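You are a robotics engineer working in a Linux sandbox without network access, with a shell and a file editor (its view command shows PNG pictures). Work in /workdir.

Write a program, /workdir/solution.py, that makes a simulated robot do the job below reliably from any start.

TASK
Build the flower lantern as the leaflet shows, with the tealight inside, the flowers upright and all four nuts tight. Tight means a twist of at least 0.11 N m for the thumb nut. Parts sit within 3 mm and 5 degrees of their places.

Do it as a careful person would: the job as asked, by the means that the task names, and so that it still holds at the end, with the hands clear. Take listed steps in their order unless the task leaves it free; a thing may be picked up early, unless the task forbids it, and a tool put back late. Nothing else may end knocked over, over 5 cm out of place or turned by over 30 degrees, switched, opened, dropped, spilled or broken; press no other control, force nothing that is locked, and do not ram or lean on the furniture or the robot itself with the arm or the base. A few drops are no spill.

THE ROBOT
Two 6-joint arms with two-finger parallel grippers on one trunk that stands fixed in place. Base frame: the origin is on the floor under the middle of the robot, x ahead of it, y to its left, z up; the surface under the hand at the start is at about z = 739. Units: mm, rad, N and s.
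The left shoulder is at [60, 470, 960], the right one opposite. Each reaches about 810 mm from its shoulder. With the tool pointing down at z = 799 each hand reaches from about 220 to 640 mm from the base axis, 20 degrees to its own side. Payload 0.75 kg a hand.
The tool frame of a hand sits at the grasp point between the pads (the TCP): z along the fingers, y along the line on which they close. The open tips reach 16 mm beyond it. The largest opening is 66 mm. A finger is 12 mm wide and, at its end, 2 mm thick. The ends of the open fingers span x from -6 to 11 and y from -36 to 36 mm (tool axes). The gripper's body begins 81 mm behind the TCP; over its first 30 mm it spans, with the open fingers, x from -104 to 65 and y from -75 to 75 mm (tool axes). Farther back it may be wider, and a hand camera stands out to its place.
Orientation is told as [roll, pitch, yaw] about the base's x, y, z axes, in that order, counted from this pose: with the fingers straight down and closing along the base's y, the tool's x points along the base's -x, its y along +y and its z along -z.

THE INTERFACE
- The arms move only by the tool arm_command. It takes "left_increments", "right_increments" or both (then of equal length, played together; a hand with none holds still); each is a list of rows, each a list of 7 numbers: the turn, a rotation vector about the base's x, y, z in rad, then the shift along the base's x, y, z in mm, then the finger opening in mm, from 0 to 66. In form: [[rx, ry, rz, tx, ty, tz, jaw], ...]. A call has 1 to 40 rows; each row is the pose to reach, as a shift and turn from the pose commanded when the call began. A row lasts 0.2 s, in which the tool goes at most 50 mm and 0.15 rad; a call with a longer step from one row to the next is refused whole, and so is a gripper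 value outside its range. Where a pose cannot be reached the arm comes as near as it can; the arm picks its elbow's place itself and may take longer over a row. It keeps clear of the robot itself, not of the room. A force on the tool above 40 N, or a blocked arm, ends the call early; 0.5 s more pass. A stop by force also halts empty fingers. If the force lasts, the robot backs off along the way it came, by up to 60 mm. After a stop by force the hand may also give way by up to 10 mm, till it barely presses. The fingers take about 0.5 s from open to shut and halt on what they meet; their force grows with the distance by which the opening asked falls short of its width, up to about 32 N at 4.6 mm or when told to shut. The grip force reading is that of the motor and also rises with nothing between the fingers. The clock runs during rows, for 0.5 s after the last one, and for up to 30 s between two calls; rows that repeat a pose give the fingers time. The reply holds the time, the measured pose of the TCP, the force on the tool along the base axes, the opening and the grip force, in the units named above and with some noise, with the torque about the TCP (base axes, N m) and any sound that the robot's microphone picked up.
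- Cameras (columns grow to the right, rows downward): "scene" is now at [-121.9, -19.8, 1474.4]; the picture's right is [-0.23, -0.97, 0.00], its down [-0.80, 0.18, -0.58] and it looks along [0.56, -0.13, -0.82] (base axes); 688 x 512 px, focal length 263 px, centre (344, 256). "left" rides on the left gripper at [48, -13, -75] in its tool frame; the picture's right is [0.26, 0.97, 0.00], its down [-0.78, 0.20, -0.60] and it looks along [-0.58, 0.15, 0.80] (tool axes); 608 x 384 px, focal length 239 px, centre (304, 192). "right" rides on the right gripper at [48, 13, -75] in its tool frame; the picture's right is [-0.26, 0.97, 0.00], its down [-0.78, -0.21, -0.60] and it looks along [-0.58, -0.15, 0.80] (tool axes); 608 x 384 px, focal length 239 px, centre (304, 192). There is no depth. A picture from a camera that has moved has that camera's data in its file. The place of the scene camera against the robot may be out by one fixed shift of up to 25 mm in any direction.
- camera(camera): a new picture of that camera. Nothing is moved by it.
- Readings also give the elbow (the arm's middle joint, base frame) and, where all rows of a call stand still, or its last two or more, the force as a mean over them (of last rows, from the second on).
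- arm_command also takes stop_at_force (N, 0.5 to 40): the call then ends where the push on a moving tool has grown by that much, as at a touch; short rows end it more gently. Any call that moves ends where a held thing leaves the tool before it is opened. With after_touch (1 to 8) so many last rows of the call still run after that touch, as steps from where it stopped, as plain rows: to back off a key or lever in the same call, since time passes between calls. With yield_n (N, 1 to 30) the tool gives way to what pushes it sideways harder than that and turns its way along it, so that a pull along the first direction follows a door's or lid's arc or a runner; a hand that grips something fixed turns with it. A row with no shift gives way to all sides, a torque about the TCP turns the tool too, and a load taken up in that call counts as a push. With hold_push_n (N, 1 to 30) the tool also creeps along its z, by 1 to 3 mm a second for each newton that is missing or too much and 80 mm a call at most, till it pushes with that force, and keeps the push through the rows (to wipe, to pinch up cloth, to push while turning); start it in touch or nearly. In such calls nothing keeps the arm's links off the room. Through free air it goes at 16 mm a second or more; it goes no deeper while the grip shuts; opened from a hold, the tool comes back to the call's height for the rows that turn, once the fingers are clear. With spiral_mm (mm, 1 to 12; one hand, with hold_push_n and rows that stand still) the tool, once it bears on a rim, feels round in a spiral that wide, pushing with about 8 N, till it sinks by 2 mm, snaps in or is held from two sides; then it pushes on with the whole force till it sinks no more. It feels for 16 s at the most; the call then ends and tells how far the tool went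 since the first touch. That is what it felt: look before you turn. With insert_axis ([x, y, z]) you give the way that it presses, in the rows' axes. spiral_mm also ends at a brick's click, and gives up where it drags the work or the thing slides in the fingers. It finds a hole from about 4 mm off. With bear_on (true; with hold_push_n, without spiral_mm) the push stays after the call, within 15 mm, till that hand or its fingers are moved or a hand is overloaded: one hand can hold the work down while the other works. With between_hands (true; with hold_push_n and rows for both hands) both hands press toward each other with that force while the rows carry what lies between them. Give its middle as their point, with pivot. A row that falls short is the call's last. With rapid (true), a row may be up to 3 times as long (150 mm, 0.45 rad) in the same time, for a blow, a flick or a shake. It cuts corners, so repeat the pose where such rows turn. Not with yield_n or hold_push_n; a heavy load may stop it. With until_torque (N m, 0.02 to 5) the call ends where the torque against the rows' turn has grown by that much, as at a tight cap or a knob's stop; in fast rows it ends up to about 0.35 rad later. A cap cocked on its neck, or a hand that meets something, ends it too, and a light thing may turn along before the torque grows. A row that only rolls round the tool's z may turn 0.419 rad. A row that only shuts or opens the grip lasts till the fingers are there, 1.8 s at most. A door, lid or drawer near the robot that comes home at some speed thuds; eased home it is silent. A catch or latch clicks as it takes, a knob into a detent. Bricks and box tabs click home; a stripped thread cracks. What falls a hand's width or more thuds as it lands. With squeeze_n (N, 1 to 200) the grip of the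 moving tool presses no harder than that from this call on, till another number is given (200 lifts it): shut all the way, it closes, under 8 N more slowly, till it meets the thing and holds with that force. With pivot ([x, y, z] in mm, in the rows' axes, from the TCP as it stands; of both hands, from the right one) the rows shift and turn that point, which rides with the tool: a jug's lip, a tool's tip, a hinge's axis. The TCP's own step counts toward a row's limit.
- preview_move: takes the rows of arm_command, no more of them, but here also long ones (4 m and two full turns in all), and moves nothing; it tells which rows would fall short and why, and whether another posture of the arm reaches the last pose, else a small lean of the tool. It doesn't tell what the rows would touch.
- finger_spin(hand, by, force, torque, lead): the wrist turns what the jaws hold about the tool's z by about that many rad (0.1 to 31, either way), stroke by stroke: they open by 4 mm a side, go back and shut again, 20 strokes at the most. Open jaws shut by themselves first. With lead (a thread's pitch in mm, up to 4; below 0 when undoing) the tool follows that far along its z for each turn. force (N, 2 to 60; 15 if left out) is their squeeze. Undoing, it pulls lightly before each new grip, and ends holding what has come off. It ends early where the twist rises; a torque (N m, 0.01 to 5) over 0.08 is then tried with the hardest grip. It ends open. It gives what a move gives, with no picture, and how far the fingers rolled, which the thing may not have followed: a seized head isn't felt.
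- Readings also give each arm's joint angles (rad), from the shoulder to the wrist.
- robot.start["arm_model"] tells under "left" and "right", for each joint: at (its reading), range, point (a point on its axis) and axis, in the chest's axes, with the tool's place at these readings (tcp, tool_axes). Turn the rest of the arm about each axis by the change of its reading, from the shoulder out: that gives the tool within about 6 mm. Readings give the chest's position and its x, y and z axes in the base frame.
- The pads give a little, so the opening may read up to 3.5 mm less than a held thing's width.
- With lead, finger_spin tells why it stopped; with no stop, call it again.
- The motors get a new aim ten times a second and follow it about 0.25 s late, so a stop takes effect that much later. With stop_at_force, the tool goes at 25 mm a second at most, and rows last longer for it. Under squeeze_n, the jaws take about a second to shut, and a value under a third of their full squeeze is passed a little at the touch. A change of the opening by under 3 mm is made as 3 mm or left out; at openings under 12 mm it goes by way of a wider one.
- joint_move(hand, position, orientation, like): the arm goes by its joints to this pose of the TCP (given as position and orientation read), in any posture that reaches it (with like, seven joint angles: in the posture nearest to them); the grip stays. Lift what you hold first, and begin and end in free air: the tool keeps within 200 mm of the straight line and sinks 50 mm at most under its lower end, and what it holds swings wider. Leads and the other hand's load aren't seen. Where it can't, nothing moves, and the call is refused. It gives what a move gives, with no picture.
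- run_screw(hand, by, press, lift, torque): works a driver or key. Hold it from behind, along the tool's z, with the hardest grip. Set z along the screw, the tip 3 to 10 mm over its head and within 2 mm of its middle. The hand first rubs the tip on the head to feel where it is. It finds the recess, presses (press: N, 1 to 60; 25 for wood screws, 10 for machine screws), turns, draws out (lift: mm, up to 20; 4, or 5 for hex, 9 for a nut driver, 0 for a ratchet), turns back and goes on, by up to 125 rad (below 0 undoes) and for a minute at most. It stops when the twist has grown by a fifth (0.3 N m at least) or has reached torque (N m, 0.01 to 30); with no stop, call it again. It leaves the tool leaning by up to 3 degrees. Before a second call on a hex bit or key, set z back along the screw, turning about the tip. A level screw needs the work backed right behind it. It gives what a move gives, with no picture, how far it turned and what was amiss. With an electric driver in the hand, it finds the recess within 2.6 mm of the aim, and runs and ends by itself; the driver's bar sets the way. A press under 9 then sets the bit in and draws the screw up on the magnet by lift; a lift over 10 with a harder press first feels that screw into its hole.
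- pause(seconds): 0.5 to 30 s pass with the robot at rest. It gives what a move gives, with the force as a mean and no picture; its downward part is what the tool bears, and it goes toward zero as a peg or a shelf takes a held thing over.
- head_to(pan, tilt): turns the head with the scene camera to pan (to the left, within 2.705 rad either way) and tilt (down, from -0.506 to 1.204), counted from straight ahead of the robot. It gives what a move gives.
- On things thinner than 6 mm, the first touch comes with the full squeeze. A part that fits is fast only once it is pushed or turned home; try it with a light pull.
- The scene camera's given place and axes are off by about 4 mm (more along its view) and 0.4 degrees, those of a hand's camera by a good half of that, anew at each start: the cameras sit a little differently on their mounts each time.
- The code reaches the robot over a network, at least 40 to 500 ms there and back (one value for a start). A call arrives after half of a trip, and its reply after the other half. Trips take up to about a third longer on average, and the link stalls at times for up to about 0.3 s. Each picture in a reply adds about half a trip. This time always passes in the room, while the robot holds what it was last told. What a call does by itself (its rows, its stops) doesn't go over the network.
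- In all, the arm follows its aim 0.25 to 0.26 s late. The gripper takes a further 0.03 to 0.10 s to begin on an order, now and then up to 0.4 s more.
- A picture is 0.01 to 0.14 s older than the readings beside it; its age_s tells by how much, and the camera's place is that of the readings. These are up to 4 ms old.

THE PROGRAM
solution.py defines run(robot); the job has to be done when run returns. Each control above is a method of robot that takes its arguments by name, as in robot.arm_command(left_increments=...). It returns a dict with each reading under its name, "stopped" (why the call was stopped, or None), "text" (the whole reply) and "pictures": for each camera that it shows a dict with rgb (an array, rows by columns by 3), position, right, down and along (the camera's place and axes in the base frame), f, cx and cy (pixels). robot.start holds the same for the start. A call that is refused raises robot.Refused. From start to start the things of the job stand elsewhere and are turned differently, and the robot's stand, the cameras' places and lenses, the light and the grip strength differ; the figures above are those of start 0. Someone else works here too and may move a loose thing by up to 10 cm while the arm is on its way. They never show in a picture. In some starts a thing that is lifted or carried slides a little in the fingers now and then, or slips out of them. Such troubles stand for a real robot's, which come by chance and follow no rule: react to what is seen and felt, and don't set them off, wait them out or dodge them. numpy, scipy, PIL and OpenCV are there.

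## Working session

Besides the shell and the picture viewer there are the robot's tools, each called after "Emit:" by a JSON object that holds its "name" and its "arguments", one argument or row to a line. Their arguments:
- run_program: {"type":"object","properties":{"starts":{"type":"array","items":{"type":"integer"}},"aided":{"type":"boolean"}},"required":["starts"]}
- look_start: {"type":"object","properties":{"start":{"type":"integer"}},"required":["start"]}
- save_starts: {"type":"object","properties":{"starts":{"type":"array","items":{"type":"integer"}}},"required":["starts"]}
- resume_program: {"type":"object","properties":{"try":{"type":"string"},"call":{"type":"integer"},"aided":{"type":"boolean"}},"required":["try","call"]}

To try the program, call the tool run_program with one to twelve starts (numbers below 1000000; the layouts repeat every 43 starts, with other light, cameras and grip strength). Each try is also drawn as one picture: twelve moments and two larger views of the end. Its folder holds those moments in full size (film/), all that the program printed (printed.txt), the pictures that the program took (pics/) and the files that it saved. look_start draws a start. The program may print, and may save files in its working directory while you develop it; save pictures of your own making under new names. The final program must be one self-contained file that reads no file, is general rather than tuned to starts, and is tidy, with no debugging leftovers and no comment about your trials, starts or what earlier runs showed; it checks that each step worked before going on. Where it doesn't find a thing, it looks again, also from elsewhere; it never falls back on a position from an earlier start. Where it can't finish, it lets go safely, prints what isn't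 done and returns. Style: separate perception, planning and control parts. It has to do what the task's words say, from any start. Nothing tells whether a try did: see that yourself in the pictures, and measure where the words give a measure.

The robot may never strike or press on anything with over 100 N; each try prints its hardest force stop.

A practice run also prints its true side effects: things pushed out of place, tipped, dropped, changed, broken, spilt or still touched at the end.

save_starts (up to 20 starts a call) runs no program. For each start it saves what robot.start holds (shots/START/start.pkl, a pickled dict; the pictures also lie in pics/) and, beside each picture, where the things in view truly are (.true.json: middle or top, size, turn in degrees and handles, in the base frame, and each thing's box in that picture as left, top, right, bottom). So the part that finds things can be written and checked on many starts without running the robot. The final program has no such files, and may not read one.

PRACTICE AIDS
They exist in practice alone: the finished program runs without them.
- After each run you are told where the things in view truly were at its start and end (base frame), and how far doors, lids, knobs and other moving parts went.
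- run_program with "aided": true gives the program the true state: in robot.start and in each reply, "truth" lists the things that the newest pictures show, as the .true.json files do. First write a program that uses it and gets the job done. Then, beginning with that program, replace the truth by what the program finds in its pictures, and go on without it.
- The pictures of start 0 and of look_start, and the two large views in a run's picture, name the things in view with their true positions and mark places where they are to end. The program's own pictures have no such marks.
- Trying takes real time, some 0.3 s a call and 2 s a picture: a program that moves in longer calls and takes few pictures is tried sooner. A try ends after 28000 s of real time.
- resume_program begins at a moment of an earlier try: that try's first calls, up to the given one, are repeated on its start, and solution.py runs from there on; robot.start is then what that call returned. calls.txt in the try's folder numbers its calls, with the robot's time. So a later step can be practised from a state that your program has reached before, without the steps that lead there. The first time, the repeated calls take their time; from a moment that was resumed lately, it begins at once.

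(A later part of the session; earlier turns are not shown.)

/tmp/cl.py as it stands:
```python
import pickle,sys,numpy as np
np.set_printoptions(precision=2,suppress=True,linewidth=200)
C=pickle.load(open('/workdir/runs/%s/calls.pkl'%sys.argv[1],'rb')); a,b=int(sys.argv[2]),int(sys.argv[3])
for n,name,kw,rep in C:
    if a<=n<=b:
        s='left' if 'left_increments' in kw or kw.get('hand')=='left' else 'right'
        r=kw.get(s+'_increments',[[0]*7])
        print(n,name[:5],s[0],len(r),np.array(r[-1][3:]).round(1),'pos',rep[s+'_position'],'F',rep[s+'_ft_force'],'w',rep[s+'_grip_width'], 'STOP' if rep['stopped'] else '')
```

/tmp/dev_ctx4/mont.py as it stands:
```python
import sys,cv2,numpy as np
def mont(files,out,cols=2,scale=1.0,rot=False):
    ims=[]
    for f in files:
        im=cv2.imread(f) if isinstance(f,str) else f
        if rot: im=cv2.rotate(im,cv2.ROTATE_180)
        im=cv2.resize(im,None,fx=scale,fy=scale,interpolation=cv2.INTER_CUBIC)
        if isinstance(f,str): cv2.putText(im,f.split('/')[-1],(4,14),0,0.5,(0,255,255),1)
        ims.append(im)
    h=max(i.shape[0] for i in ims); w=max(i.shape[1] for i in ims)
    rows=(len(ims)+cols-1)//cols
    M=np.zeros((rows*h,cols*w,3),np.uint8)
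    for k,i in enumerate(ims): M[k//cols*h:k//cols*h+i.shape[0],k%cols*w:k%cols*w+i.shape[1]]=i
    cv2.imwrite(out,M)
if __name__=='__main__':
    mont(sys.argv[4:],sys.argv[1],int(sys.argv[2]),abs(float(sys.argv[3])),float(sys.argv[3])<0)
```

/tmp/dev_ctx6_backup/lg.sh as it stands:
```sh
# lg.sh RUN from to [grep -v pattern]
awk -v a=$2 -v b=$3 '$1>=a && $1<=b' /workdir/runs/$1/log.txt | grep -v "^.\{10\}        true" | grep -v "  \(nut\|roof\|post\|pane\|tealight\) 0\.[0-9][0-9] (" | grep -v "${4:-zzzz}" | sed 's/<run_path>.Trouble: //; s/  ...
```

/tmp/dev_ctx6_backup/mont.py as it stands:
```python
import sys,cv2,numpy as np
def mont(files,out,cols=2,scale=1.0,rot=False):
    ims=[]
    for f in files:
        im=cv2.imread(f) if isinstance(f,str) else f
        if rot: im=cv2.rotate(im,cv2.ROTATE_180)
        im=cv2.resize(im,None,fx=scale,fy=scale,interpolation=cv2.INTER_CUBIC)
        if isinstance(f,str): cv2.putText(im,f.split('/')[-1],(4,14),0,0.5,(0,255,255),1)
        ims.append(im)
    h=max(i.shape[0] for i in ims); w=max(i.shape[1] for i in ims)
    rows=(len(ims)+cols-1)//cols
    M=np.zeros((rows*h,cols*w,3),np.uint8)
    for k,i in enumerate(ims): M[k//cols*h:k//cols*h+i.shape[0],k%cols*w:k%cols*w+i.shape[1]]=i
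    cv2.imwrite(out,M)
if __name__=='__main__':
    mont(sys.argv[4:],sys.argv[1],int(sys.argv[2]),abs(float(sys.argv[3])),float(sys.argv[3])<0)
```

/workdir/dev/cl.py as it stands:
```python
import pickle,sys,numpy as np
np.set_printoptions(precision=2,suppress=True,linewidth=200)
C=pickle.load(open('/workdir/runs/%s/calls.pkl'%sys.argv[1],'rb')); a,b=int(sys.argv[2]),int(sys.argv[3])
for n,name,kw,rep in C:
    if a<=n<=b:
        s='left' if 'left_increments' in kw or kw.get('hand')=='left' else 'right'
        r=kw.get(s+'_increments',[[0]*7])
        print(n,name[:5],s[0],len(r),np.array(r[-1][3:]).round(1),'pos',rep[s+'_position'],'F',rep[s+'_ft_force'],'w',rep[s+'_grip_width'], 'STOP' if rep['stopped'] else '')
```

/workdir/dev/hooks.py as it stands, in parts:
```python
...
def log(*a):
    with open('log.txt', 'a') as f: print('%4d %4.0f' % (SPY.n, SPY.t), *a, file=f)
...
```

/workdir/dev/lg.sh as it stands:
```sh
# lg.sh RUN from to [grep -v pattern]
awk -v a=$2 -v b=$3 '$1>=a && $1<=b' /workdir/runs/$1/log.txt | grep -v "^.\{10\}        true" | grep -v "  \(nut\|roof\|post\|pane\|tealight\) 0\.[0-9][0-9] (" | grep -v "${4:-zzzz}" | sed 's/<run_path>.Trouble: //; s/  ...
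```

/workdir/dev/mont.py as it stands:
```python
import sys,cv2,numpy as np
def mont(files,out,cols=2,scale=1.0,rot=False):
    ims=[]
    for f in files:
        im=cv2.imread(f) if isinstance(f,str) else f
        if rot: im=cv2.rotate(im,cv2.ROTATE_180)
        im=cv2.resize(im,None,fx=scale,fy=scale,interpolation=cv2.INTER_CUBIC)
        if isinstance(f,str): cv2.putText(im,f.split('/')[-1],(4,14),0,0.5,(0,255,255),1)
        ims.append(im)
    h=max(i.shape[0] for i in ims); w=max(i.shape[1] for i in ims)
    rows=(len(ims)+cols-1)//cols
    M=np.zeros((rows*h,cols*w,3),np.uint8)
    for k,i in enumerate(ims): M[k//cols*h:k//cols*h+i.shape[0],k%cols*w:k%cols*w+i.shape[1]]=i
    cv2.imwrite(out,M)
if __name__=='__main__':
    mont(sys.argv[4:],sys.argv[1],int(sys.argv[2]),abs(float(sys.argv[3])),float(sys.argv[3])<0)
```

```bash
cd /workdir; W=150 bash dev/lg.sh 031_start44 231 390; python3 dev/cl.py 031_start44 372 390
```

```text
 231 371 lantern (426.6 2.4 751.2 yaw -43.0 tilt 0.1) [-0.8 -0.5 0.1 3.4 -4.8 2.5] 0.77 1946
 231 371 at seat post 3 [0.5 -0.1 -0.4 2.1 -2.3 7.5] 0.85 715
 231 371 sites 14.4 [(427, 2), (407, -98), (407, -98), (407, -98)]
 231 371 BUILD post (500.8 258.6 751.3 yaw 90.6 tilt 0.4) seat 1 left 10
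 233 376 locate post (500.6 258.5 750.7 yaw 91.3 tilt 0.3) [-0.2 -0.1 -0.7 0.4 1.1 11.9] 0.79 721
 236 380 at grip [0.5 0.3 0.4 3.3 3.1 0.5]
 237 381 width 17.2
 238 381 gripped [-0.6 0.6 0.3 -6.5 4.5 1.2] 0.76 650
 240 384 held [-1.3 -0.6 0.8 9.1 -13.9 -6.3] 0.77 604
 242 387 held [0.3 -0.5 -0.7 4.4 -2.9 4.6] 0.71 605
 242 387 lantern (426.2 1.9 750.9 yaw -43.0 tilt 0.2) [-0.4 -0.4 -0.2 -5 -0.8 -1.5] 0.65 1896
 245 390 held [-0.2 -0 -0.5 -0.6 -8 0.8] 0.72 603
 245 390 lantern (426.6 2.1 750.8 yaw -43.1 tilt 0.3) [0.4 0.2 -0.2 -0.4 -1.3 -0.2] 0.67 1879
 247 393 above [-0.6 -0.2 0.8 -4.8 -0 -1 ] [-7.3 8 -1.9] [0.71 1.36 2.67 1.41 -2.15 1.39]
 248 395 in -4.2 [4.9 -7.9 1.3]
 250 400 down [0.2 0.1 1.1 -0.2 -3.1 1.8] [0.6 -1.7 2.7]
 252 401 held [0.8 -0.1 -0.9 -2 2.9 2.5] 0.80 617
 252 401 lantern (426.2 2.1 751.0 yaw -43.3 tilt 0.2) [-0.4 -0 0.3 0.7 0.3 -4.4] 0.65 2118
 253 403 above [0.1 -0.1 0.3 -1.2 2.1 1.9] [-4.5 4.3 0.3] [0.71 1.36 2.67 1.41 -2.15 1.39]
 254 405 in -0.7 [0.8 -0.6 12.8]
 257 409 held [0.1 0.1 -0.3 -2.1 -1.7 6.2] 0.84 619
 257 409 lantern (428.4 1.9 750.9 yaw -44.4 tilt 0.3) [2.2 -0.2 -0.1 -1.5 0.2 -19.4] 0.65 2076
 260 414 above [0.3 -0.5 0.9 -3.4 -3 -1.7] [-5.1 4.5 0.2] [0.71 1.36 2.67 1.41 -2.15 1.39]
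 261 416 in -4.6 [0.1 -1.6 7.1]
 262 417 seat 1.5 [-4.8 8.7 5.3]
 266 421 lantern (429.6 1.5 750.9 yaw -45.0 tilt 0.1) [1.2 -0.3 0 4.2 -0.8 -9.3] 0.68 3193
 266 421 at seat post 1 [-0.5 0.6 2.6 -0.4 -7.8 18 ] 0.84 607
 266 421 TROUBLE the post doesn't sit in its place ['work', 'step', 'step', 'build']
 325 514 lantern (429.4 2.2 751.1 yaw -45.3 tilt 0.4) [-0.2 0.6 0.2 -5.5 2.8 -5.7] 0.72 9652
 325 514 at seat post 1 [-0.2 -0.2 -0.1 6.8 -3 20.6] 0.77 2393
 325 514 sites 14.7 [(409, -98), (409, -98), (409, -98)]
 325 514 SHIFT nut (444.1 -222.7 751.5 yaw -0.0 tilt 1.4) -> (345.1 -317.2 751.6 yaw 0.4 tilt 0.0) right 0 2.8
 327 524 locate nut (444.3 -222.8 751.5 yaw -0.0 tilt 0.1) [0.2 -0.2 0 0.4 -23.7 0 ] 0.89 305
 331 529 at grip [0.2 -0 0.6 3.1 -6.4 2.3]
 332 530 width 16.9
 333 530 gripped [-0.1 -0.7 0.6 -1.1 6.1 0.3] 0.96 171
 335 532 held [0.1 0.2 0 0.5 1.7 6.2] 0.95 162
 337 536 held [0 -0 -0.1 0.3 0.7 6.3] 0.72 162
 339 539 put -1.5 [-9.7 -5.3 17.6]
 343 543 locate nut (344.4 -318.1 751.5 yaw 30.3 tilt 0.1) [-0.2 0 -0.2 0.3 0.9 -0 ] 0.78 314
 343 543 sites 11.7 [(409, -98), (409, -98), (409, -98)]
 343 543 DRAG (429.4 2.2 751.1 yaw -45.3 tilt 0.4) [-20 -100 0.] 6 of 6 right [40 -40 85.] 10
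 345 548 lantern (429.6 2.7 750.9 yaw -45.1 tilt 0.2) [0.2 0.5 -0.1 8 -3.3 2.5] 0.78 2994
 348 552 at grip [0.2 0 0.2 0.8 2.5 -0.8]
 349 553 width 17.1
 350 555 drag [0.7 -3.7 -1 -4.7 2.9 -4.3] [6.7 9.7 -1.8] 17.1
 351 556 drag [-2.2 -1.9 -0.8 -8.1 6.4 2.1] [6.8 8.7 -1.1] 17.1
 352 558 drag [0.4 -3.5 -1 -6.1 6.3 -1.3] [6.9 8.1 -2 ] 17.1
 353 559 drag [1.1 -2.4 -1.1 -5.6 2.8 -2.2] [6.5 7.5 -1.8] 17.1
 354 560 drag [0.6 -2.4 -1 -6.5 5.4 -1.6] [6.3 7.3 -1 ] 17.1
 359 567 lantern (411.6 -94.9 750.8 yaw -46.6 tilt 0.1) [2.6 -0 -0.1 1.8 -1.4 -25.4] 0.82 3174
 359 567 sites 8.0 [(412, -95), (412, -95), (412, -95)]
 359 567 BUILD pane (550.4 -302.1 751.8 yaw 0.5 tilt 2.9) seat 0 right 0
 361 571 locate pane (550.1 -301.4 750.9 yaw 0.5 tilt 3.7) [-0.4 0.6 -0.8 16 9.6 0.9] 0.84 407
 364 575 at grip [0.3 0.2 1 3.5 0.9 2.1]
 365 576 width 2.8
 366 576 gripped [-0.3 0.1 -0.2 -11.8 -1.1 3.3] 0.76 217
 368 579 held [0.1 -0.1 -1.8 7.3 -1.6 -2.7] 0.78 287
 370 584 held [0.1 -0.2 0.9 2 2.9 -0.3] 0.92 286
 370 584 lantern (411.7 -94.9 750.7 yaw -46.8 tilt 0.1) [0.2 -0 -0.1 -3.5 2.2 -4.5] 0.74 1780
 373 588 held [-0 -0.1 0.3 0.6 -0.1 -0.7] 0.92 285
 373 588 lantern (411.4 -95.1 750.7 yaw -46.9 tilt 0.1) [-0.4 -0.2 -0 0.1 -0.1 -0.1] 0.76 1835
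 374 590 above [-0.4 -0.4 -1.3 0.7 3.6 0.3] [7.3 8.2 0.5] [-0.74 0.03 1.74 0.14 -0.37 -1.96]
 375 592 in -2.7 [1.3 4.3 11.7]
 378 596 held [6.3 -0 -0.7 0.3 102.8 -0.4] 0.96 328
 378 596 lantern (412.1 -95.0 750.6 yaw -47.2 tilt 0.1) [0.7 0.1 -0 -0.2 -0.4 -6.6] 0.77 1808
 382 602 above [-0.4 2.1 1.1 5.2 3.5 -6.2] [-2.2 0.2 6.6] [-5.85 6.97 9.5 -3.29 -1.17 0.55]
 383 603 in -3.7 [-0.5 3 8.8]
 385 607 STOP stopped in row 6 (right hand): the force on the tool passed its limit at 40 N (the readings are from after the stop); the commanded pose
 386 608 TROUBLE the right arm was stopped: stopped in row 6 (right hand): the force on the tool passed its limit at 40 N (the readings are from after
372 arm_c r 4 [-1.6  2.2 14.1  0. ] pos [437.9, -72.0, 933.3] F [9.4, 9.1, 2.0] w 2.8 
374 arm_c r 3 [ 1.6 -2.1 -3.   0. ] pos [438.2, -72.9, 930.9] F [7.3, 8.2, 0.5] w 2.8 
375 arm_c r 10 [ -0.4  -0.6 -34.6   0. ] pos [436.3, -70.0, 923.7] F [1.3, 4.3, 11.7] w 2.8 
376 arm_c r 5 [ 1.7  0.7 23.1  0. ] pos [437.5, -72.5, 936.1] F [-8.8, -8.7, -2.8] w 2.8 
377 arm_c r 4 [-0.8 -0.9 14.1  0. ] pos [439.1, -73.4, 936.3] F [8.2, 10.0, 3.0] w 2.8 
379 arm_c r 9 [  0.1  -0.6 -28.8   0. ] pos [438.6, -72.1, 933.9] F [-5.1, -2.1, 8.2] w 2.8 
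380 arm_c r 1 [ 0.6 -2.5 -4.9  0. ] pos [437.7, -71.5, 931.5] F [2.6, 6.8, 13.3] w 2.9 
381 arm_c r 1 [ 1.4 -3.1 -2.5  0. ] pos [438.5, -72.9, 928.3] F [2.2, 6.9, 10.8] w 2.9 
382 arm_c r 1 [-0.1 -2.  -0.   0. ] pos [439.6, -76.0, 927.9] F [-2.2, 0.2, 6.6] w 2.9 
383 arm_c r 4 [-0.5  4.  -7.5  0. ] pos [439.7, -74.5, 922.2] F [-0.5, 3.0, 8.8] w 2.9 
384 arm_c r 5 [ -0.3  -0.3 -23.    0. ] pos [435.6, -67.7, 902.9] F [1.8, 7.6, 18.8] w 2.8 
385 arm_c r 6 [  0.5  -1.3 -38.    0. ] pos [441.5, -62.6, 900.9] F [-3.2, -2.1, 4.1] w 2.8 STOP
386 joint r 1 [0 0 0 0] pos [442.2, -64.6, 899.5] F [4.3, 4.5, 0.7] w 2.8 
387 arm_c l 1 [ 1.6 -0.8  0.  66. ] pos [257.3, 440.9, 998.3] F [-2.3, 1.1, -0.8] w 65.9 
388 arm_c l 1 [-0.  0. -0. 66.] pos [257.5, 440.8, 998.4] F [-2.1, 0.3, -0.4] w 65.9 
389 arm_c r 1 [ 0.5 -1.2 -0.7  0. ] pos [443.3, -66.3, 898.1] F [2.6, 4.1, 1.6] w 2.8 
390 arm_c r 7 [ 0.4 -1.8 47.8  0. ] pos [443.0, -69.3, 949.5] F [-8.9, -7.2, -3.8] w 2.8 
```

```bash
cd /workdir; cat > dev/st.py <<'E'
# st.py RUNPREFIX shape : insertion statistics
import sys,glob,re
pre,shape=sys.argv[1:3]
for d in sorted(glob.glob('/workdir/runs/%s_start*'%pre)):
    out=[];cur=None
    for l in open(d+'/log.txt'):
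        w=l.split()
        if 'BUILD' in l or 'SHIFT' in l or 'DRAG' in l:
            cur=None
            if w[2]=='BUILD' and w[3]==shape: cur=['@'+w[0]]; out.append(cur)
        elif cur is not None:
            f=re.findall(r'-?\d+\.?\d*',l[10:])
            if w[2] in('in',) or w[2:4]==['on','rod']: cur.append('%s/%.0f'%(f[0],float(f[3])))
            if w[2]=='seat': cur.append('s%s'%f[0])
            if w[2]=='height': cur.append('h%s'%f[0])
            if w[2:4]==['at','seat']: cur.append('z%s'%f[3])
            if w[2]=='TROUBLE': cur.append('TROUBLE')
    print(d[-7:],' | '.join(' '.join(c) for c in out))
E
for s in pane post roof tealight nut; do echo $s; python3 dev/st.py 031 $s; done
```

```text
pane
start43 
start44 @359 -2.7/12 -3.7/9 TROUBLE -8.6/-1 TROUBLE -4.6/6 s58.4 s5.0 s5.1 TROUBLE | @658 0.2/15 -7.0/2 s0.4 z-1.3 | @691 -7.8/2 s-0.3 z2.3 | @715 -8.7/1 s-0.0 z-0.5 TROUBLE TROUBLE TROUBLE
start47 @434 -10.1/2 s-1.5 z-0.2 | @461 -7.0/2 s0.2 z-1.2 | @484 -6.5/2 s1.3 z1.8 | @507 -7.8/3 s-0.5 z0.9
start49 @337 -6.6/1 s-1.8 z-0.1 | @363 -7.5/2 s-1.2 z0.3 | @390 -6.6/3 s-0.5 z0.7 | @414 -0.9/14 -8.5/3 s0.2 z0.2
start52 @348 -10.0/-0 s-0.7 z0.2 | @372 -6.7/3 s-1.5 z0.6 | @398 -7.7/2 s-1.7 z0.7 | @421 -6.8/3 s-3.1 z-0.5
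start55 @368 -8.6/2 s0.5 z0.4 | @391 -7.3/2 s1.4 z1.1 | @419 1.5/12 1.5/14 1.3/16 1.1/15 -7.4/2 s1.9 z0.3 | @469 -8.0/2 s0.3 z1.4
start58 @385 -6.7/2 s0.7 z1.1 | @412 -6.5/2 s-0.6 z1.1 | @438 -9.5/3 s-0.6 z0.7 | @467 -8.3/3 s-0.2 z1.3
start59 @340 -8.2/0 s-0.3 z0.2 | @364 -8.1/2 s-1.4 z0.3 | @393 -1.2/8 -3.4/12 -7.8/3 s-0.2 z-1.6 | @435 -7.6/3 s-0.5 z1.7
start66 @269 -5.8/0 s0.1 z-0.2 | @296 -7.4/2 s-0.3 z-0.7 | @321 -2.1/0 -9.2/-0 s-2.0 z-0.2 | @354 -3.2/12 -1.3/15 -8.8/2 s0.5 z0.1
start78 @342 -0.9/16 -9.2/2 s0.1 z-0.2 | @377 -9.2/-1 s1.1 z1.9 | @405 -2.1/11 -8.6/2 s1.2 z2.9 TROUBLE z-0.2 | @498 -0.1/16 -9.7/2 s1.9 z1.7
post
start43 
start44 @122 -7.1/-1 -1.8/10 -5.7/4 s0.2 z-0.3 | @161 -0.7/6 -6.1/2 -6.7/5 s-0.3 z1.7 | @201 -8.9/1 -6.1/2 s-0.3 z-0.4 | @231 -4.2/1 -0.7/13 -4.6/7 s1.5 z2.6 TROUBLE z-0.1
start47 @153 -7.5/3 -1.0/10 -5.2/12 s0.9 z-0.2 | @189 -3.6/1 -7.3/1 -5.6/5 s0.3 z0.1 | @233 0.3/13 -8.4/-2 -0.8/12 -0.9/8 -5.1/4 s0.7 z0.9 | @284 -0.6/7 0.1/8 0.9/9 -0.6/7 0.9/10 0.1/7 0.8/10 0.8/9 -0.4/9 -5.8/2 -1.0/10 -2.1/8 -1.0/10 -0.7/9 -4.3/7 s1.3 z0.3
start49 @129 -7.4/2 -1.8/11 -5.6/7 s0.3 z0.6 | @167 -7.0/3 -1.1/10 -4.5/2 s0.5 z0.9 | @204 -7.3/3 -5.9/7 s-0.0 z1.4 | @234 -7.3/3 -5.4/10 s0.4 z1.9
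start52 @167 -7.5/3 -0.7/15 -0.6/11 -4.5/3 s1.2 z-0.7 | @211 -5.7/3 -5.8/6 s0.5 z-0.9 | @246 -7.8/2 -4.6/11 s1.3 z0.4 | @280 -8.2/2 -4.5/6 s1.4 z0.5
start55 @107 -5.6/2 -1.0/12 -0.0/10 -0.5/11 -0.9/10 -1.1/11 -1.6/11 -0.6/10 -4.0/6 s1.8 z1.2 | @181 -6.4/3 -1.2/14 -1.5/8 -1.1/5 -5.7/7 s0.3 z-0.2 | @227 1.0/11 0.2/3 2.0/4 -0.1/12 -7.8/1 -5.0/8 s1.0 z1. | @283 -7.2/3 -4.5/7 s1.5 z0.8
start58 @207 -6.8/2 -2.2/6 -6.1/2 s-0.7 z0.7 | @240 -8.6/2 -5.5/2 s0.1 z0.1 | @268 -6.4/3 -6.1/6 s-0.2 z4.8 TROUBLE z-2.7 | @355 -8.4/2 -5.9/8 s-0.0 z-0.1
start59 @145 -0.0/15 -8.9/0 -3.0/6 -6.5/3 s-0.9 z0.8 | @185 -1.1/6 -7.0/3 -1.0/8 -5.4/5 s0.6 z0. | @224 -6.8/1 -5.4/9 s0.6 z4.3 TROUBLE z-1.7 | @313 -6.9/2 -6.4/6 s-0.6 z-0.5
start66 @129 -8.7/4 -5.9/9 s0.0 z1.6 | @160 -7.4/1 -4.0/2 s0.6 z0.9 | @190 -8.7/3 -0.3/14 -1.6/13 -1.7/10 -5.3/6 s0.9 z1.3 | @242 -7.1/2 -4.8/8 s1.1 z1.
start78 @212 -9.5/-0 -4.7/3 s1.1 z0.4 | @245 -6.2/2 -1.7/10 -5.7/5 s0.2 z0.6 | @281 -9.0/2 -5.6/11 s0.4 z0.7 | @312 -9.7/1 -5.7/13 s0.3 z0.9
roof
start43 
start44 
start47 @551 -7.8/2 s1.2 z0.2
start49 @449 -10.7/-0 s0.8 z0.3
start52 @447 TROUBLE | @509 -7.2/1 s1.6 z0.4
start55 @493 1.8/10 1.2/10 1.9/8 1.9/6 1.1/10 1.5/7 1.0/10 -9.5/2 s1.0 z0.1
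start58 @493 -9.2/1 s-1.5 z-0.2
start59 @462 -8.0/2 s-1.1 z0.
start66 @394 -6.2/2 s1.2 z0.5
start78 @529 0.0/15 1.4/14 1.9/6 2.1/8 0.7/15 1.8/13 1.8/15 -3.7/4 s2.8 s2.2 s1.8 z0.2
tealight
start43 @62 TROUBLE TROUBLE TROUBLE TROUBLE
start44 @96 -6.4/2 s0.0 z0.1
start47 @105 -5.6/2 s0.0 z-0.2
start49 @105 -7.0/2 s-0.1 z0.9
start52 @143 -7.0/2 s0.1 z0.8
start55 @82 -7.5/6 s0.5 z0.1
start58 @103 TROUBLE | @183 -6.8/2 s0.7 z1.1
start59 @62 TROUBLE | @123 -5.8/2 s0.5 z1.6
start66 @104 -7.9/5 s-0.3 z0.6
start78 @188 -7.4/6 s0.3 z0.4
nut
start43 
start44 
start47 @575 -4.0/8 h3.4 | @666 -3.6/10 h2.8 | @765 -3.0/12 h2.9 | @843 -3.3/16 h2.6
start49 @474 -2.1/14 h4.9 | @571 TROUBLE | @639 -2.4/14 h2.1 | @775 TROUBLE | @843 TROUBLE | @911 -2.9/16 h4.2 | @1079 -2.8/14 h4.9
start52 @533 -3.2/7 h4.3 | @621 -2.9/14 h3.9 | @703 -2.8/14 h4.3 | @793 -2.6/18 h4.0
start55 @560 -3.3/0 h5.1 | @662 -2.3/8 h5.0 | @769 -1.9/11 h4.2
start58 @519 -1.5/8 h6.5 -2.6/12 h5.4 | @626 -1.0/14 h9.4 -1.1/16 h5.1 | @728 -1.2/16 h5.6 | @836 -3.0/16 h4.1
start59 @484 -6.7/4 h2.7 | @564 -3.5/13 h3.5 | @637 -2.9/11 h5.3 TROUBLE | @794 -4.4/9 h3.6 TROUBLE | @971 TROUBLE TROUBLE
start66 @417 -3.7/14 h3.4 | @511 TROUBLE TROUBLE TROUBLE TROUBLE
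start78 @607 -2.7/11 h4.4 | @721 -2.5/7 h6.1 0.5/3 h9.1 -2.1/12 h5.9 -2.1/8 h8.3 5.6/6 h13.5 5.9/18 h12.9 TROUBLE z5.8 | @944 -2.6/14 h3.7 | @1054 TROUBLE
```

```bash
cd /workdir; awk '$1>=224 && $1<=313' runs/031_start59/log.txt | sed 's/  */ /g' | cut -c1-150; echo; awk '$1>=284 && $1<=355' runs/031_start58/log.txt | sed 's/  */ /g' | cut -c1-150 | head -32; ls runs/031_start59/pics | tail -5
```

```text
 224 343 lantern (361.2 -25.1 748.0 yaw 13.1 tilt 0.3) [-0. -0.2 0.6 4.1 -1.8 1.7] 0.79 795
 224 343 true [359.0, -23.0, 809.0] -76.0 0 mine-true [ 1.9 -2.1 -1.5]
 224 343 at seat post 3 [ 0.5 0.2 0. 1.4 -6.6 13.6] 0.79 636
 224 343 sites 3.6 [(361, -25), (361, -25), (361, -25), (361, -25)]
 224 343 BUILD post (454.4 302.9 748.9 yaw 89.8 tilt 0.3) seat 1 left 5
 226 348 locate post (454.5 302.8 748.3 yaw 89.6 tilt 0.2) [ 0.1 -0.1 -0.6 -4.3 3.1 -4.7] 0.77 636
 226 348 true [450.0, 305.0, 796.0] -90.0 0 mine-true [ 4.4 -2.1 -1.7]
 232 354 at grip [ 0. 0.1 -0. -4.6 -23.5 -0.7]
 233 355 width 17.2
 234 355 gripped [-0.1 -0.2 0.3 2.7 -0.2 -2.8] 0.81 524
 236 357 held [ -1. -0.1 0.4 2.4 -11.5 6.2] 0.78 511
 236 357 true [451.0, 304.0, 822.0] -90.0 1 mine-true [ 5.1 -1.5 -1.9]
 238 361 held [-0.1 -0.1 0.1 0.1 -2.2 1.4] 0.78 508
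 238 361 true [310.0, 6.0, 935.0] -167.0 0 mine-true [ 3. -2.5 -2.3]
 238 361 lantern (361.7 -25.8 747.2 yaw 13.4 tilt 0.2) [ 0.5 -0.7 -0.8 -0.5 2.7 5.1] 0.73 1381
 238 361 true [359.0, -23.0, 809.0] -76.0 0 mine-true [ 2.5 -2.8 -2.3]
 241 364 held [-0.1 0. -0.1 -0.7 -1.9 2.9] 0.81 507
 241 364 true [311.0, 6.0, 921.0] -166.0 0 mine-true [ 2.5 -2.5 -2.5]
 241 364 lantern (361.7 -25.6 747.2 yaw 13.4 tilt 0.2) [ 0. 0.1 0. 0.4 -0.3 0.6] 0.72 1356
 241 364 true [359.0, -23.0, 809.0] -76.0 0 mine-true [ 2.5 -2.7 -2.3]
 242 365 above [-0.4 0.2 -0.1 -3.6 -0.7 -2.7] [-4.3 7.9 -1.3] [ 0.69 0.74 -0.35 -0.25 0.36 -1.22]
 243 366 in -6.8 [ 5.6 -9. 1.1]
 245 371 down [-0.3 -0.5 -0.6 -2.3 2.3 0.1] [ 0.7 -1.7 1.5]
 247 372 held [ 0.6 -0.2 -1.4 -0.8 -1.5 -9.2] 0.83 507
 247 372 true [311.0, 6.0, 821.0] -166.0 0 mine-true [ 2.4 -1.2 -0.6]
 247 372 lantern (361.5 -25.3 747.7 yaw 12.9 tilt 0.3) [-0.3 0.4 0.5 1.7 -0.3 -8.7] 0.66 1514
 247 372 true [359.0, -23.0, 809.0] -77.0 0 mine-true [ 2.2 -2.4 -1.8]
 248 373 above [-0.1 -0.4 -0.1 -1.5 2.5 1. ] [ 1.3 -2.1 1.9] [ 0.69 0.74 -0.35 -0.25 0.36 -1.22]
 249 374 in -5.4 [ 1. -1.4 8.8]
 250 375 seat 0.6 [ 0.5 -0.8 13.5]
 254 379 lantern (361.5 -25.7 747.5 yaw 12.9 tilt 0.3) [ 0.1 -0.5 -0.2 -1.1 -0.5 -0.3] 0.72 2420
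 254 379 true [359.0, -23.0, 809.0] -77.0 0 mine-true [ 2.3 -2.8 -2. ]
 254 379 at seat post 1 [ -0.3 1.1 4.3 -7.2 -12.4 2.6] 0.84 492
 254 379 TROUBLE <run_path>.Trouble: the post doesn't sit in its place ['work', 'step', 'step', 'build']
 313 462 lantern (361.6 -24.8 749.9 yaw 13.1 tilt 0.2) [0. 0.9 2.4 1.4 2.9 4.3] 0.74 8616
 313 462 roof 0.00 (353.6 178.1 769.8 yaw 89.7 tilt 0.3) 0.83 4993
 313 462 post 0.00 (313.7 5.1 807.7 yaw 14.3 tilt 0.4) 0.85 2202
 313 462 post 0.00 (453.9 230.6 795.0 yaw 89.8 tilt 0.4) 0.71 2356
 313 462 pane 0.00 (497.1 -149.0 792.8 yaw -0.6 tilt 2.6) 0.94 1800
 313 462 pane 0.00 (496.7 -205.1 792.8 yaw -0.3 tilt 2.7) 0.92 1799
 313 462 pane 0.00 (497.4 -92.7 792.1 yaw -0.3 tilt 2.5) 0.94 1771
 313 462 pane 0.00 (496.6 -261.2 792.7 yaw -0.2 tilt 2.6) 0.91 1330
 313 462 nut 0.00 (334.2 78.0 755.0 yaw 0.0 tilt 2.3) 0.92 918
 313 462 nut 0.00 (304.1 -286.2 756.7 yaw -0.0 tilt 2.5) 0.69 811
 313 462 nut 0.00 (345.5 -206.2 757.8 yaw -0.0 tilt 0.6) 0.81 903
 313 462 nut 0.00 (283.3 74.1 754.6 yaw 0.0 tilt 5.1) 0.74 731
 313 462 at seat post 1 [ 0.1 -0.6 -1.7 -14.1 -0.5 4.7] 0.85 1807
 313 462 sites 3.7 [(362, -25), (362, -25), (362, -25), (362, -25)]
 313 462 BUILD post (454.1 230.5 749.0 yaw 89.8 tilt 0.4) seat 2 left 25

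 284 402 above [ 0.6 0.2 0.6 -1.5 0.4 3.3] [0.3 1.1 1.4] [-0.03 3.26 -4.47 0.14 0.83 1.56]
 285 404 in -6.4 [ 0.2 -0.5 2.6]
 287 407 down [-0.2 0.2 -0.2 1.4 -1.4 -2. ] [ 0.4 -1.1 2.3]
 289 408 held [ 0.2 -0.1 -0.3 0.7 -0.5 -4.4] 0.85 465
 289 408 true [273.0, 29.0, 821.0] 177.0 0 mine-true [ 3.9 0.6 -3.7]
 289 408 lantern (314.9 -12.8 746.3 yaw -3.3 tilt 0.3) [-0.6 0.8 0.5 -0.9 -1.2 -7.5] 0.70 1443
 289 408 true [311.0, -14.0, 809.0] -93.0 0 mine-true [ 3.6 1.3 -3.2]
 290 410 above [ 0.5 0.2 -0.6 -3. -1.5 4.1] [-0.3 -1.4 1.3] [-0.03 3.26 -4.47 0.14 0.83 1.56]
 291 411 in -6.1 [ 1.1 -1.3 6.4]
 292 412 seat -0.2 [ 0.5 0.5 12.3]
 296 415 lantern (314.9 -13.0 746.1 yaw -3.4 tilt 0.3) [ 0.1 -0.1 -0.3 0.3 -1. -1.6] 0.70 2375
 296 415 true [311.0, -14.0, 809.0] -94.0 0 mine-true [ 3.6 1.1 -3.4]
 296 415 at seat post 1 [ 0.2 1. 4.8 -8.7 -14.4 -2.4] 0.80 472
 296 415 TROUBLE <run_path>.Trouble: the post doesn't sit in its place ['work', 'step', 'step', 'build']
 355 495 lantern (315.3 -12.9 748.9 yaw -3.4 tilt 0.3) [ 0.4 0.1 2.8 5.3 2.3 -0.1] 0.71 8921
 355 495 roof 0.00 (272.9 197.5 768.8 yaw -89.2 tilt 0.4) 0.80 4427
 355 495 post 0.00 (478.7 134.2 792.5 yaw 90.7 tilt 0.5) 0.72 2763
 355 495 post 0.00 (277.6 28.6 806.3 yaw -2.1 tilt 0.7) 0.78 2307
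 355 495 pane 0.00 (450.1 -188.7 791.7 yaw 0.2 tilt 2.8) 0.95 1446
 355 495 pane 0.00 (450.3 -244.8 791.6 yaw 0.2 tilt 2.7) 0.92 1531
 355 495 pane 0.00 (450.6 -301.0 791.2 yaw 0.1 tilt 2.6) 0.91 1387
 355 495 pane 0.00 (450.3 -357.2 791.9 yaw 0.5 tilt 2.4) 0.92 1132
 355 495 nut 0.00 (257.1 -345.7 756.8 yaw -0.0 tilt 1.8) 0.83 551
 355 495 nut 0.00 (519.5 -270.0 754.4 yaw 0.0 tilt 1.5) 0.90 709
 355 495 nut 0.00 (426.8 -409.7 746.4 yaw -4.6 tilt 78.6) 0.73 624
 355 495 nut 0.00 (243.7 -244.0 755.8 yaw 0.0 tilt 1.4) 0.72 906
 355 495 at seat post 1 [ 0.5 -0.8 -2.7 -5.4 -9.6 21.4] 0.77 2305
 355 495 sites 3.4 [(315, -13), (315, -13), (315, -13), (315, -13)]
 355 495 BUILD post (479.1 134.2 746.5 yaw 90.7 tilt 0.5) seat 2 left 15
995_left.png
997_left.json
997_left.png
999_left.json
999_left.png
```

```bash
cd /workdir; cat > dev/tr.py <<'E'
# tr.py RUN name a b: true places over time (from pics/*.true.json)
import sys,glob,json,os
run,name=sys.argv[1:3]
F=sorted(glob.glob('/workdir/runs/%s/pics/*.true.json'%run)); print(len(F))
E
python3 dev/tr.py 031_start59 post; ls runs/031_start59; grep -n "TROUBLE\|STOP\|BUILD\|SHIFT\|DRAG" runs/031_start59/log.txt | cut -c1-150 | tail -22; W=130 bash dev/lg.sh 031_start59 313 340; W=130 bash dev/lg.sh 031_start59 462 484
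```

```text
0
calls.pkl
calls.txt
dbg
film
film.png
log.txt
pics
printed.txt
solution.py
state
92: 145  232 BUILD post (529.6 302.2 749.3 yaw 89.5 tilt 0.3) seat 0 left 10
134: 185  286 BUILD post (529.5 230.5 749.0 yaw 89.7 tilt 0.6) seat 3 left 30
176: 224  343 BUILD post (454.4 302.9 748.9 yaw 89.8 tilt 0.3) seat 1 left 5
205: 254  379 TROUBLE <run_path>.Trouble: the post doesn't sit in its place ['work', 'step', 'step', 'build']
220: 313  462 BUILD post (454.1 230.5 749.0 yaw 89.8 tilt 0.4) seat 2 left 25
250: 340  502 BUILD pane (496.8 -259.3 750.2 yaw -0.2 tilt 2.6) seat 3 right 15
274: 364  539 BUILD pane (496.8 -203.1 750.4 yaw -0.3 tilt 2.7) seat 0 right 15
298: 393  576 BUILD pane (497.0 -147.1 750.4 yaw -0.6 tilt 2.6) seat 1 right 0
334: 435  632 BUILD pane (497.4 -90.8 749.6 yaw -0.3 tilt 2.5) seat 2 right 10
358: 462  666 BUILD roof (353.7 178.0 748.8 yaw 89.7 tilt 0.3) seat 0 left 15
381: 484  696 BUILD nut (283.5 73.6 748.9 yaw 0.0 tilt 5.1) seat 0 left 0
418: 545  783       STOP stopped in row 3 (left hand): the torque grew by the amount asked; the commanded pose is now the measured one
449: 564  799 BUILD nut (345.5 -206.1 752.0 yaw -0.0 tilt 0.6) seat 3 right 0
485: 622  882       STOP stopped in row 5 (right hand): the torque grew by the amount asked; the commanded pose is now the measured one
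503: 637  895 BUILD nut (304.1 -285.9 751.0 yaw -0.0 tilt 2.5) seat 2 right 0
526: 664  933 TROUBLE <run_path>.Trouble: the nut isn't seen on its rod ['work', 'step', 'step', 'build', 'screw_on', 'screw_down', 'regrip']
538: 777 1102 SHIFT nut (334.2 77.6 748.5 yaw 0.0 tilt 3.7) -> (564.8 326.8 749.5 yaw -0.3 tilt 0.0) left -30 9.7
552: 794 1141 BUILD nut (565.6 325.8 749.7 yaw -105.6 tilt 0.0) seat 1 left 0
593: 858 1230 TROUBLE <run_path>.Trouble: the nut isn't seen on its rod ['work', 'step', 'step', 'build', 'screw_on', 'screw_down', 'regrip']
606: 971 1397 BUILD nut (319.5 58.4 751.8 yaw 0.3 tilt 25.2) seat 1 left 0
614: 980 1416 TROUBLE <run_path>.Trouble: the nut can't be built in as it is held ['work', 'step', 'step', 'build', 'bring']
629:1093 1584 TROUBLE <run_path>.Trouble: no place was found for the nut ['work', 'step', 'step', 'go_on_with', 'set_down']
 313 462 lantern (361.6 -24.8 749.9 yaw 13.1 tilt 0.2) [0 0.9 2.4 1.4 2.9 4.3] 0.74 8616
 313 462 at seat post 1 [0.1 -0.6 -1.7 -14.1 -0.5 4.7] 0.85 1807
 313 462 sites 3.7 [(362, -25), (362, -25), (362, -25), (362, -25)]
 313 462 BUILD post (454.1 230.5 749.0 yaw 89.8 tilt 0.4) seat 2 left 25
 315 472 locate post (454.6 230.8 748.6 yaw 90.8 tilt 0.3) [0.5 0.4 -0.4 6 0.6 17.4] 0.87 967
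 318 476 at grip [-0.5 0.8 0.3 1.5 3.2 0.3]
 319 477 width 17.2
 320 477 gripped [-0.8 1.8 0.5 -35.1 8.1 -39 ] 0.88 854
 322 479 held [0.6 -0.9 -0.3 35.1 6.5 61.1] 0.82 867
 324 483 held [-0.1 -0.1 -0.3 -1.9 -7.8 -4 ] 0.80 856
 324 483 lantern (361.3 -24.7 748.2 yaw 13.0 tilt 0.1) [-0.2 0.1 -1.7 -1.1 0 -3.3] 0.84 790
 327 486 held [-0.1 -0.1 -0.2 -0.2 -3.8 0.6] 0.82 855
 327 486 lantern (361.3 -25.2 748.6 yaw 13.6 tilt 0.2) [-0 -0.5 0.4 1.6 -1.2 11.8] 0.74 746
 328 487 above [-0.4 -0 -0.2 -0.4 0.4 -2.8] [-4.2 9 -2.2] [0.55 0.8 2.05 -0.31 -0.76 1.25]
 329 489 in -6.9 [1 -2.3 2.5]
 331 493 down [-0.8 0 0.6 -1.3 -1.2 0.3] [0.7 -2.1 2.1]
 333 494 held [0.3 0.1 0.4 -2.2 4.4 -1.8] 0.80 861
 333 494 lantern (362.3 -25.3 748.2 yaw 13.3 tilt 0.5) [1 -0.1 -0.4 3.8 6.5 -5.8] 0.86 1329
 334 496 above [0.5 -0.4 0.7 -1.6 -2.4 2.7] [-0.3 -1.7 1.8] [0.55 0.8 2.05 -0.31 -0.76 1.25]
 335 497 in -6.4 [-0.1 -1 6.2]
 336 498 seat -0.6 [-2 3.8 4.1]
 340 502 lantern (361.1 -26.3 748.7 yaw 14.1 tilt 0.3) [-1.2 -0.9 0.5 -3.4 -8.6 14.7] 0.84 2006
 340 502 at seat post 2 [-0.1 0.2 -0.5 7.2 3.1 6.5] 0.90 776
 340 502 sites 3.4 [(361, -26), (361, -26), (361, -26)]
 340 502 BUILD pane (496.8 -259.3 750.2 yaw -0.2 tilt 2.6) seat 3 right 15
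 462 666 lantern (362.7 -25.7 750.2 yaw 13.8 tilt 0.3) [-0.1 -0.1 0.1 3.6 -0.5 -3.3] 0.78 2416
 462 666 at seat pane 2 [-0.5 -0.3 1.7 -4.9 -2.2 1 ] 0.95 359
 462 666 sites 3.5 [(363, -26), (363, -26)]
 462 666 BUILD roof (353.7 178.0 748.8 yaw 89.7 tilt 0.3) seat 0 left 15
 465 673 locate roof (354.0 178.2 749.8 yaw 89.6 tilt 0.3) [0.2 0.2 1 2.4 -1.4 -1.6] 0.78 830
 468 677 at grip [-0.3 0.7 -0.1 2.1 4 2.4]
 469 678 width 30.4
 470 678 gripped [0.5 -0.3 0.5 -1.2 -0.7 2.3] 0.74 462
 472 680 held [-0.1 -0 0.2 -2.1 0.5 -0.8] 0.75 462
 474 683 held [0.2 0.2 -0.1 4.2 0.3 1.3] 0.70 471
 474 683 lantern (360.2 -27.2 750.1 yaw 13.9 tilt 0.2) [-2.5 -1.5 -0.1 -7.8 -1.3 1.2] 0.77 641
 477 687 held [-0.2 -0.2 0 -4.3 0.9 -2.2] 0.71 459
 477 687 lantern (360.2 -27.2 750.1 yaw 13.9 tilt 0.0) [0 0 0 2.6 2.2 -0 ] 0.00 0
 478 688 above [0.2 0.3 -1.4 1.5 0 3.1] [5.8 -9.9 0 ] [-0.62 -1.36 1.07 0.07 -3.46 -0.24]
 479 690 in -8.0 [0.2 1.1 1.5]
 480 692 seat -1.1 [0.5 -0.8 11.1]
 484 696 lantern (361.7 -27.2 749.7 yaw 13.8 tilt 0.3) [1.5 0 -0.4 3.9 -2.9 -0.1] 0.72 895
 484 696 at seat roof 0 [0 -0 0 -0.4 -2.2 0.5] 0.77 734
 484 696 sites 3.3 [(362, -27)]
 484 696 BUILD nut (283.5 73.6 748.9 yaw 0.0 tilt 5.1) seat 0 left 0
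```

```bash
cd /workdir; awk '$1>=640 && $1<=664' runs/031_start59/log.txt | sed 's/  */ /g' | cut -c1-150; echo; awk '$1>=800 && $1<=858' runs/031_start59/log.txt | sed 's/  */ /g' | cut -c1-150; python3 - <<'E'
import sys; sys.path.insert(0,'/workdir/dev')
from mont import mont
import cv2,glob
F=[f for f in sorted(glob.glob('/workdir/runs/031_start59/dbg/*nut.jpg')) if 648<=int(f.split('/')[-1][:4])<=664 or 804<=int(f.split('/')[-1][:4])<=858]
print(len(F)); mont([cv2.imread(f) for f in F],'/tmp/m.png',5)
E
```

```text
 644 906 at grip [ 0.5 0.1 0.2 5. -8.6 -1.8]
 645 907 width 18.3
 646 907 gripped [-0.4 0. 0.3 0.4 5.9 0.5] 0.87 183
 648 909 held [ 0.1 0. -0.1 -1.2 2.3 -0.8] 0.86 183
 648 909 true [303.0, -285.0, 780.0] 61.0 0 mine-true [ 0.3 -1.7 1.1]
 650 916 held [-0.1 -0.1 0. -0.5 1.7 -0. ] 0.76 183
 650 916 true [370.0, -33.0, 923.0] -104.0 0 mine-true [ 3.5 -1.5 1.3]
 650 916 lantern (378.1 -1.7 753.3 yaw -14.4 tilt 0.8) [ 1. 1.7 0.8 8.4 7.9 -39.8] 0.70 979
 650 916 true [374.0, -2.0, 809.0] -102.0 0 mine-true [ 4.7 -0.2 3.8]
 653 919 held [ 0.2 0.1 -0.5 1. 0.3 -1.1] 0.75 180
 653 919 true [327.0, -30.0, 884.0] -106.0 0 mine-true [ 3.7 -1.3 2. ]
 653 919 lantern (380.2 -3.3 754.6 yaw -15.7 tilt 0.1) [ 2.1 -1.6 1.3 -10.3 -10.5 -23.7] 0.47 347
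 653 919 true [374.0, -2.0, 809.0] -102.0 0 mine-true [ 6.2 -1.3 5.1]
 656 922 above [-0.2 0.5 0.4 2.7 2.1 -2. ] [-5. -7.7 -1.7] [-0.54 0.55 -0.68 -0.68 -0.32 0.95]
 657 924 on rod -2.9 [ 1.2 1.4 11.4]
 660 928 held [-1.4 0.1 -2.5 -1.4 1. -1.9] 0.70 168
 660 928 true [332.0, -36.0, 875.0] -29.0 7 mine-true [ 3.7 -0.7 2.1]
 660 928 height 5.3
 664 933 nut gap 5.34 [ 1. -1.8 0. ] 0.24 [-3.47 -3.26 15.78]
 664 933 true [334.0, -29.0, 874.0] 18.0 8 mine-true [-2.2 -3.7 2.7]
 664 933 TROUBLE <run_path>.Trouble: the nut isn't seen on its rod ['work', 'step', 'step', 'build', 'screw_on', 'screw_down', 'regrip']

 800 1150 width 18.1
 801 1150 gripped [ 0.2 -0.1 0.5 -0.2 2.5 0. ] 0.92 183
 803 1152 held [-0.4 0.1 1.1 0.9 1.9 -0.1] 0.88 186
 803 1152 true [563.0, 329.0, 781.0] -142.0 0 mine-true [ 4.4 -3.7 -2.4]
 805 1158 held [-0.2 0.1 0.3 0.5 1.7 -1.5] 0.81 186
 805 1158 true [390.0, 45.0, 927.0] 4.0 0 mine-true [ 2.2 -0.5 -2.6]
 805 1158 lantern (374.3 -2.1 753.4 yaw -13.6 tilt 0.1) [ -2.1 1.4 0.9 2.8 -7. -25.8] 0.52 992
 805 1158 true [374.0, -2.0, 809.0] -102.0 0 mine-true [0.4 0. 3.9]
 808 1161 held [ 0.1 0. -0.1 -1.1 0.6 -2. ] 0.75 186
 808 1161 true [342.0, 47.0, 886.0] 3.0 1 mine-true [ 1.7 -0.4 -2.2]
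 808 1161 lantern (374.2 -1.0 751.0 yaw -13.6 tilt 0.4) [-0.1 1.1 -2.4 7.5 0.5 0.8] 0.60 431
 808 1161 true [374.0, -2.0, 809.0] -102.0 0 mine-true [0.3 0.6 1.5]
 809 1163 above [ 0.2 0.4 -0.6 0. 2.2 -2.3] [ 1.5 -2.5 2.5] [-1.95 -2.87 1.94 -0.82 -0.63 1.09]
 810 1164 on rod -4.4 [-0.4 0.6 9.1]
 813 1168 held [ 0.1 -0.1 -2.4 0.7 -0.2 -0.4] 0.55 168
 813 1168 true [342.0, 46.0, 874.0] 40.0 2 mine-true [ 1.8 -1.5 -1.7]
 813 1168 height 3.6
 817 1173 nut gap 5.28 [ 0.1 -2.1 1.6] 0.55 [ 0.27 0.5 15.68]
 817 1173 true [342.0, 46.0, 874.0] 67.0 4 mine-true [ 3.1 -1.6 -0.6]
 821 1177 settled [-0.4 -0.4 2.3 5.2 0.9 0. ] [-0.5 0.1 -1.8 1.7 -2.5 5.2]
 823 1181 turned 10.74355112520824 0.017127620108246693 [ 1.9 -3.9 0.9] False
 828 1187 nut gap 5.26 [0.5 0.4 0.6] 0.58 [-1.27 0.71 21.19]
 828 1187 true [343.0, 46.0, 874.0] 132.0 4 mine-true [ 2.5 -1.1 -0.6]
 829 1188 settled [-0.9 1.1 -3.2 1. 2.4 -0. ] [ 0.1 -0.3 -0.4 -0. 2.1 -8.1]
 831 1192 turned 16.113722434096463 0.08563752580817789 [ 3. -3.1 5.3] False
 836 1198 nut gap 5.90 [-0.1 -0. 1.2] 0.57 [-0.16 -1.02 17.16]
 836 1198 true [343.0, 46.0, 874.0] 174.0 4 mine-true [ 2.5 -1.2 0. ]
 838 1202 turned 21.49011939890429 -0.013696229668787925 [ 3.2 -5.7 1.2] False
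 843 1208 nut gap 5.83 [0.2 0.3 0.5] 0.54 [-0.49 -1.47 17.53]
 843 1208 true [343.0, 47.0, 874.0] -140.0 4 mine-true [ 2.7 -1.9 -0.1]
 844 1209 settled [ 1.4 0.7 0.5 2. 9.3 -0. ] [ 0.4 -0.3 0.3 5.2 1. 5.9]
 846 1214 turned 26.86054314895189 -0.011364883661064301 [ 2.1 -4.4 0.2] False
 851 1220 nut gap 5.02 [-0.9 1.1 -0.2] 0.57 [-0.27 1.22 18.71]
 851 1220 true [342.0, 48.0, 874.0] -95.0 4 mine-true [ 2.8 -1.8 -0.9]
 853 1225 turned 32.248417070780576 -0.0036987698993014486 [ 3.7 -5.2 0.3] False
 858 1230 nut gap 3.73 [-1.2 0.2 -0.7] 0.07 [-1.6 2.46 20.5 ]
 858 1230 true [343.0, -22.0, 873.0] 5.0 4 mine-true [ 0.5 68.5 -1.2]
 858 1230 TROUBLE <run_path>.Trouble: the nut isn't seen on its rod ['work', 'step', 'step', 'build', 'screw_on', 'screw_down', 'regrip']
14
```

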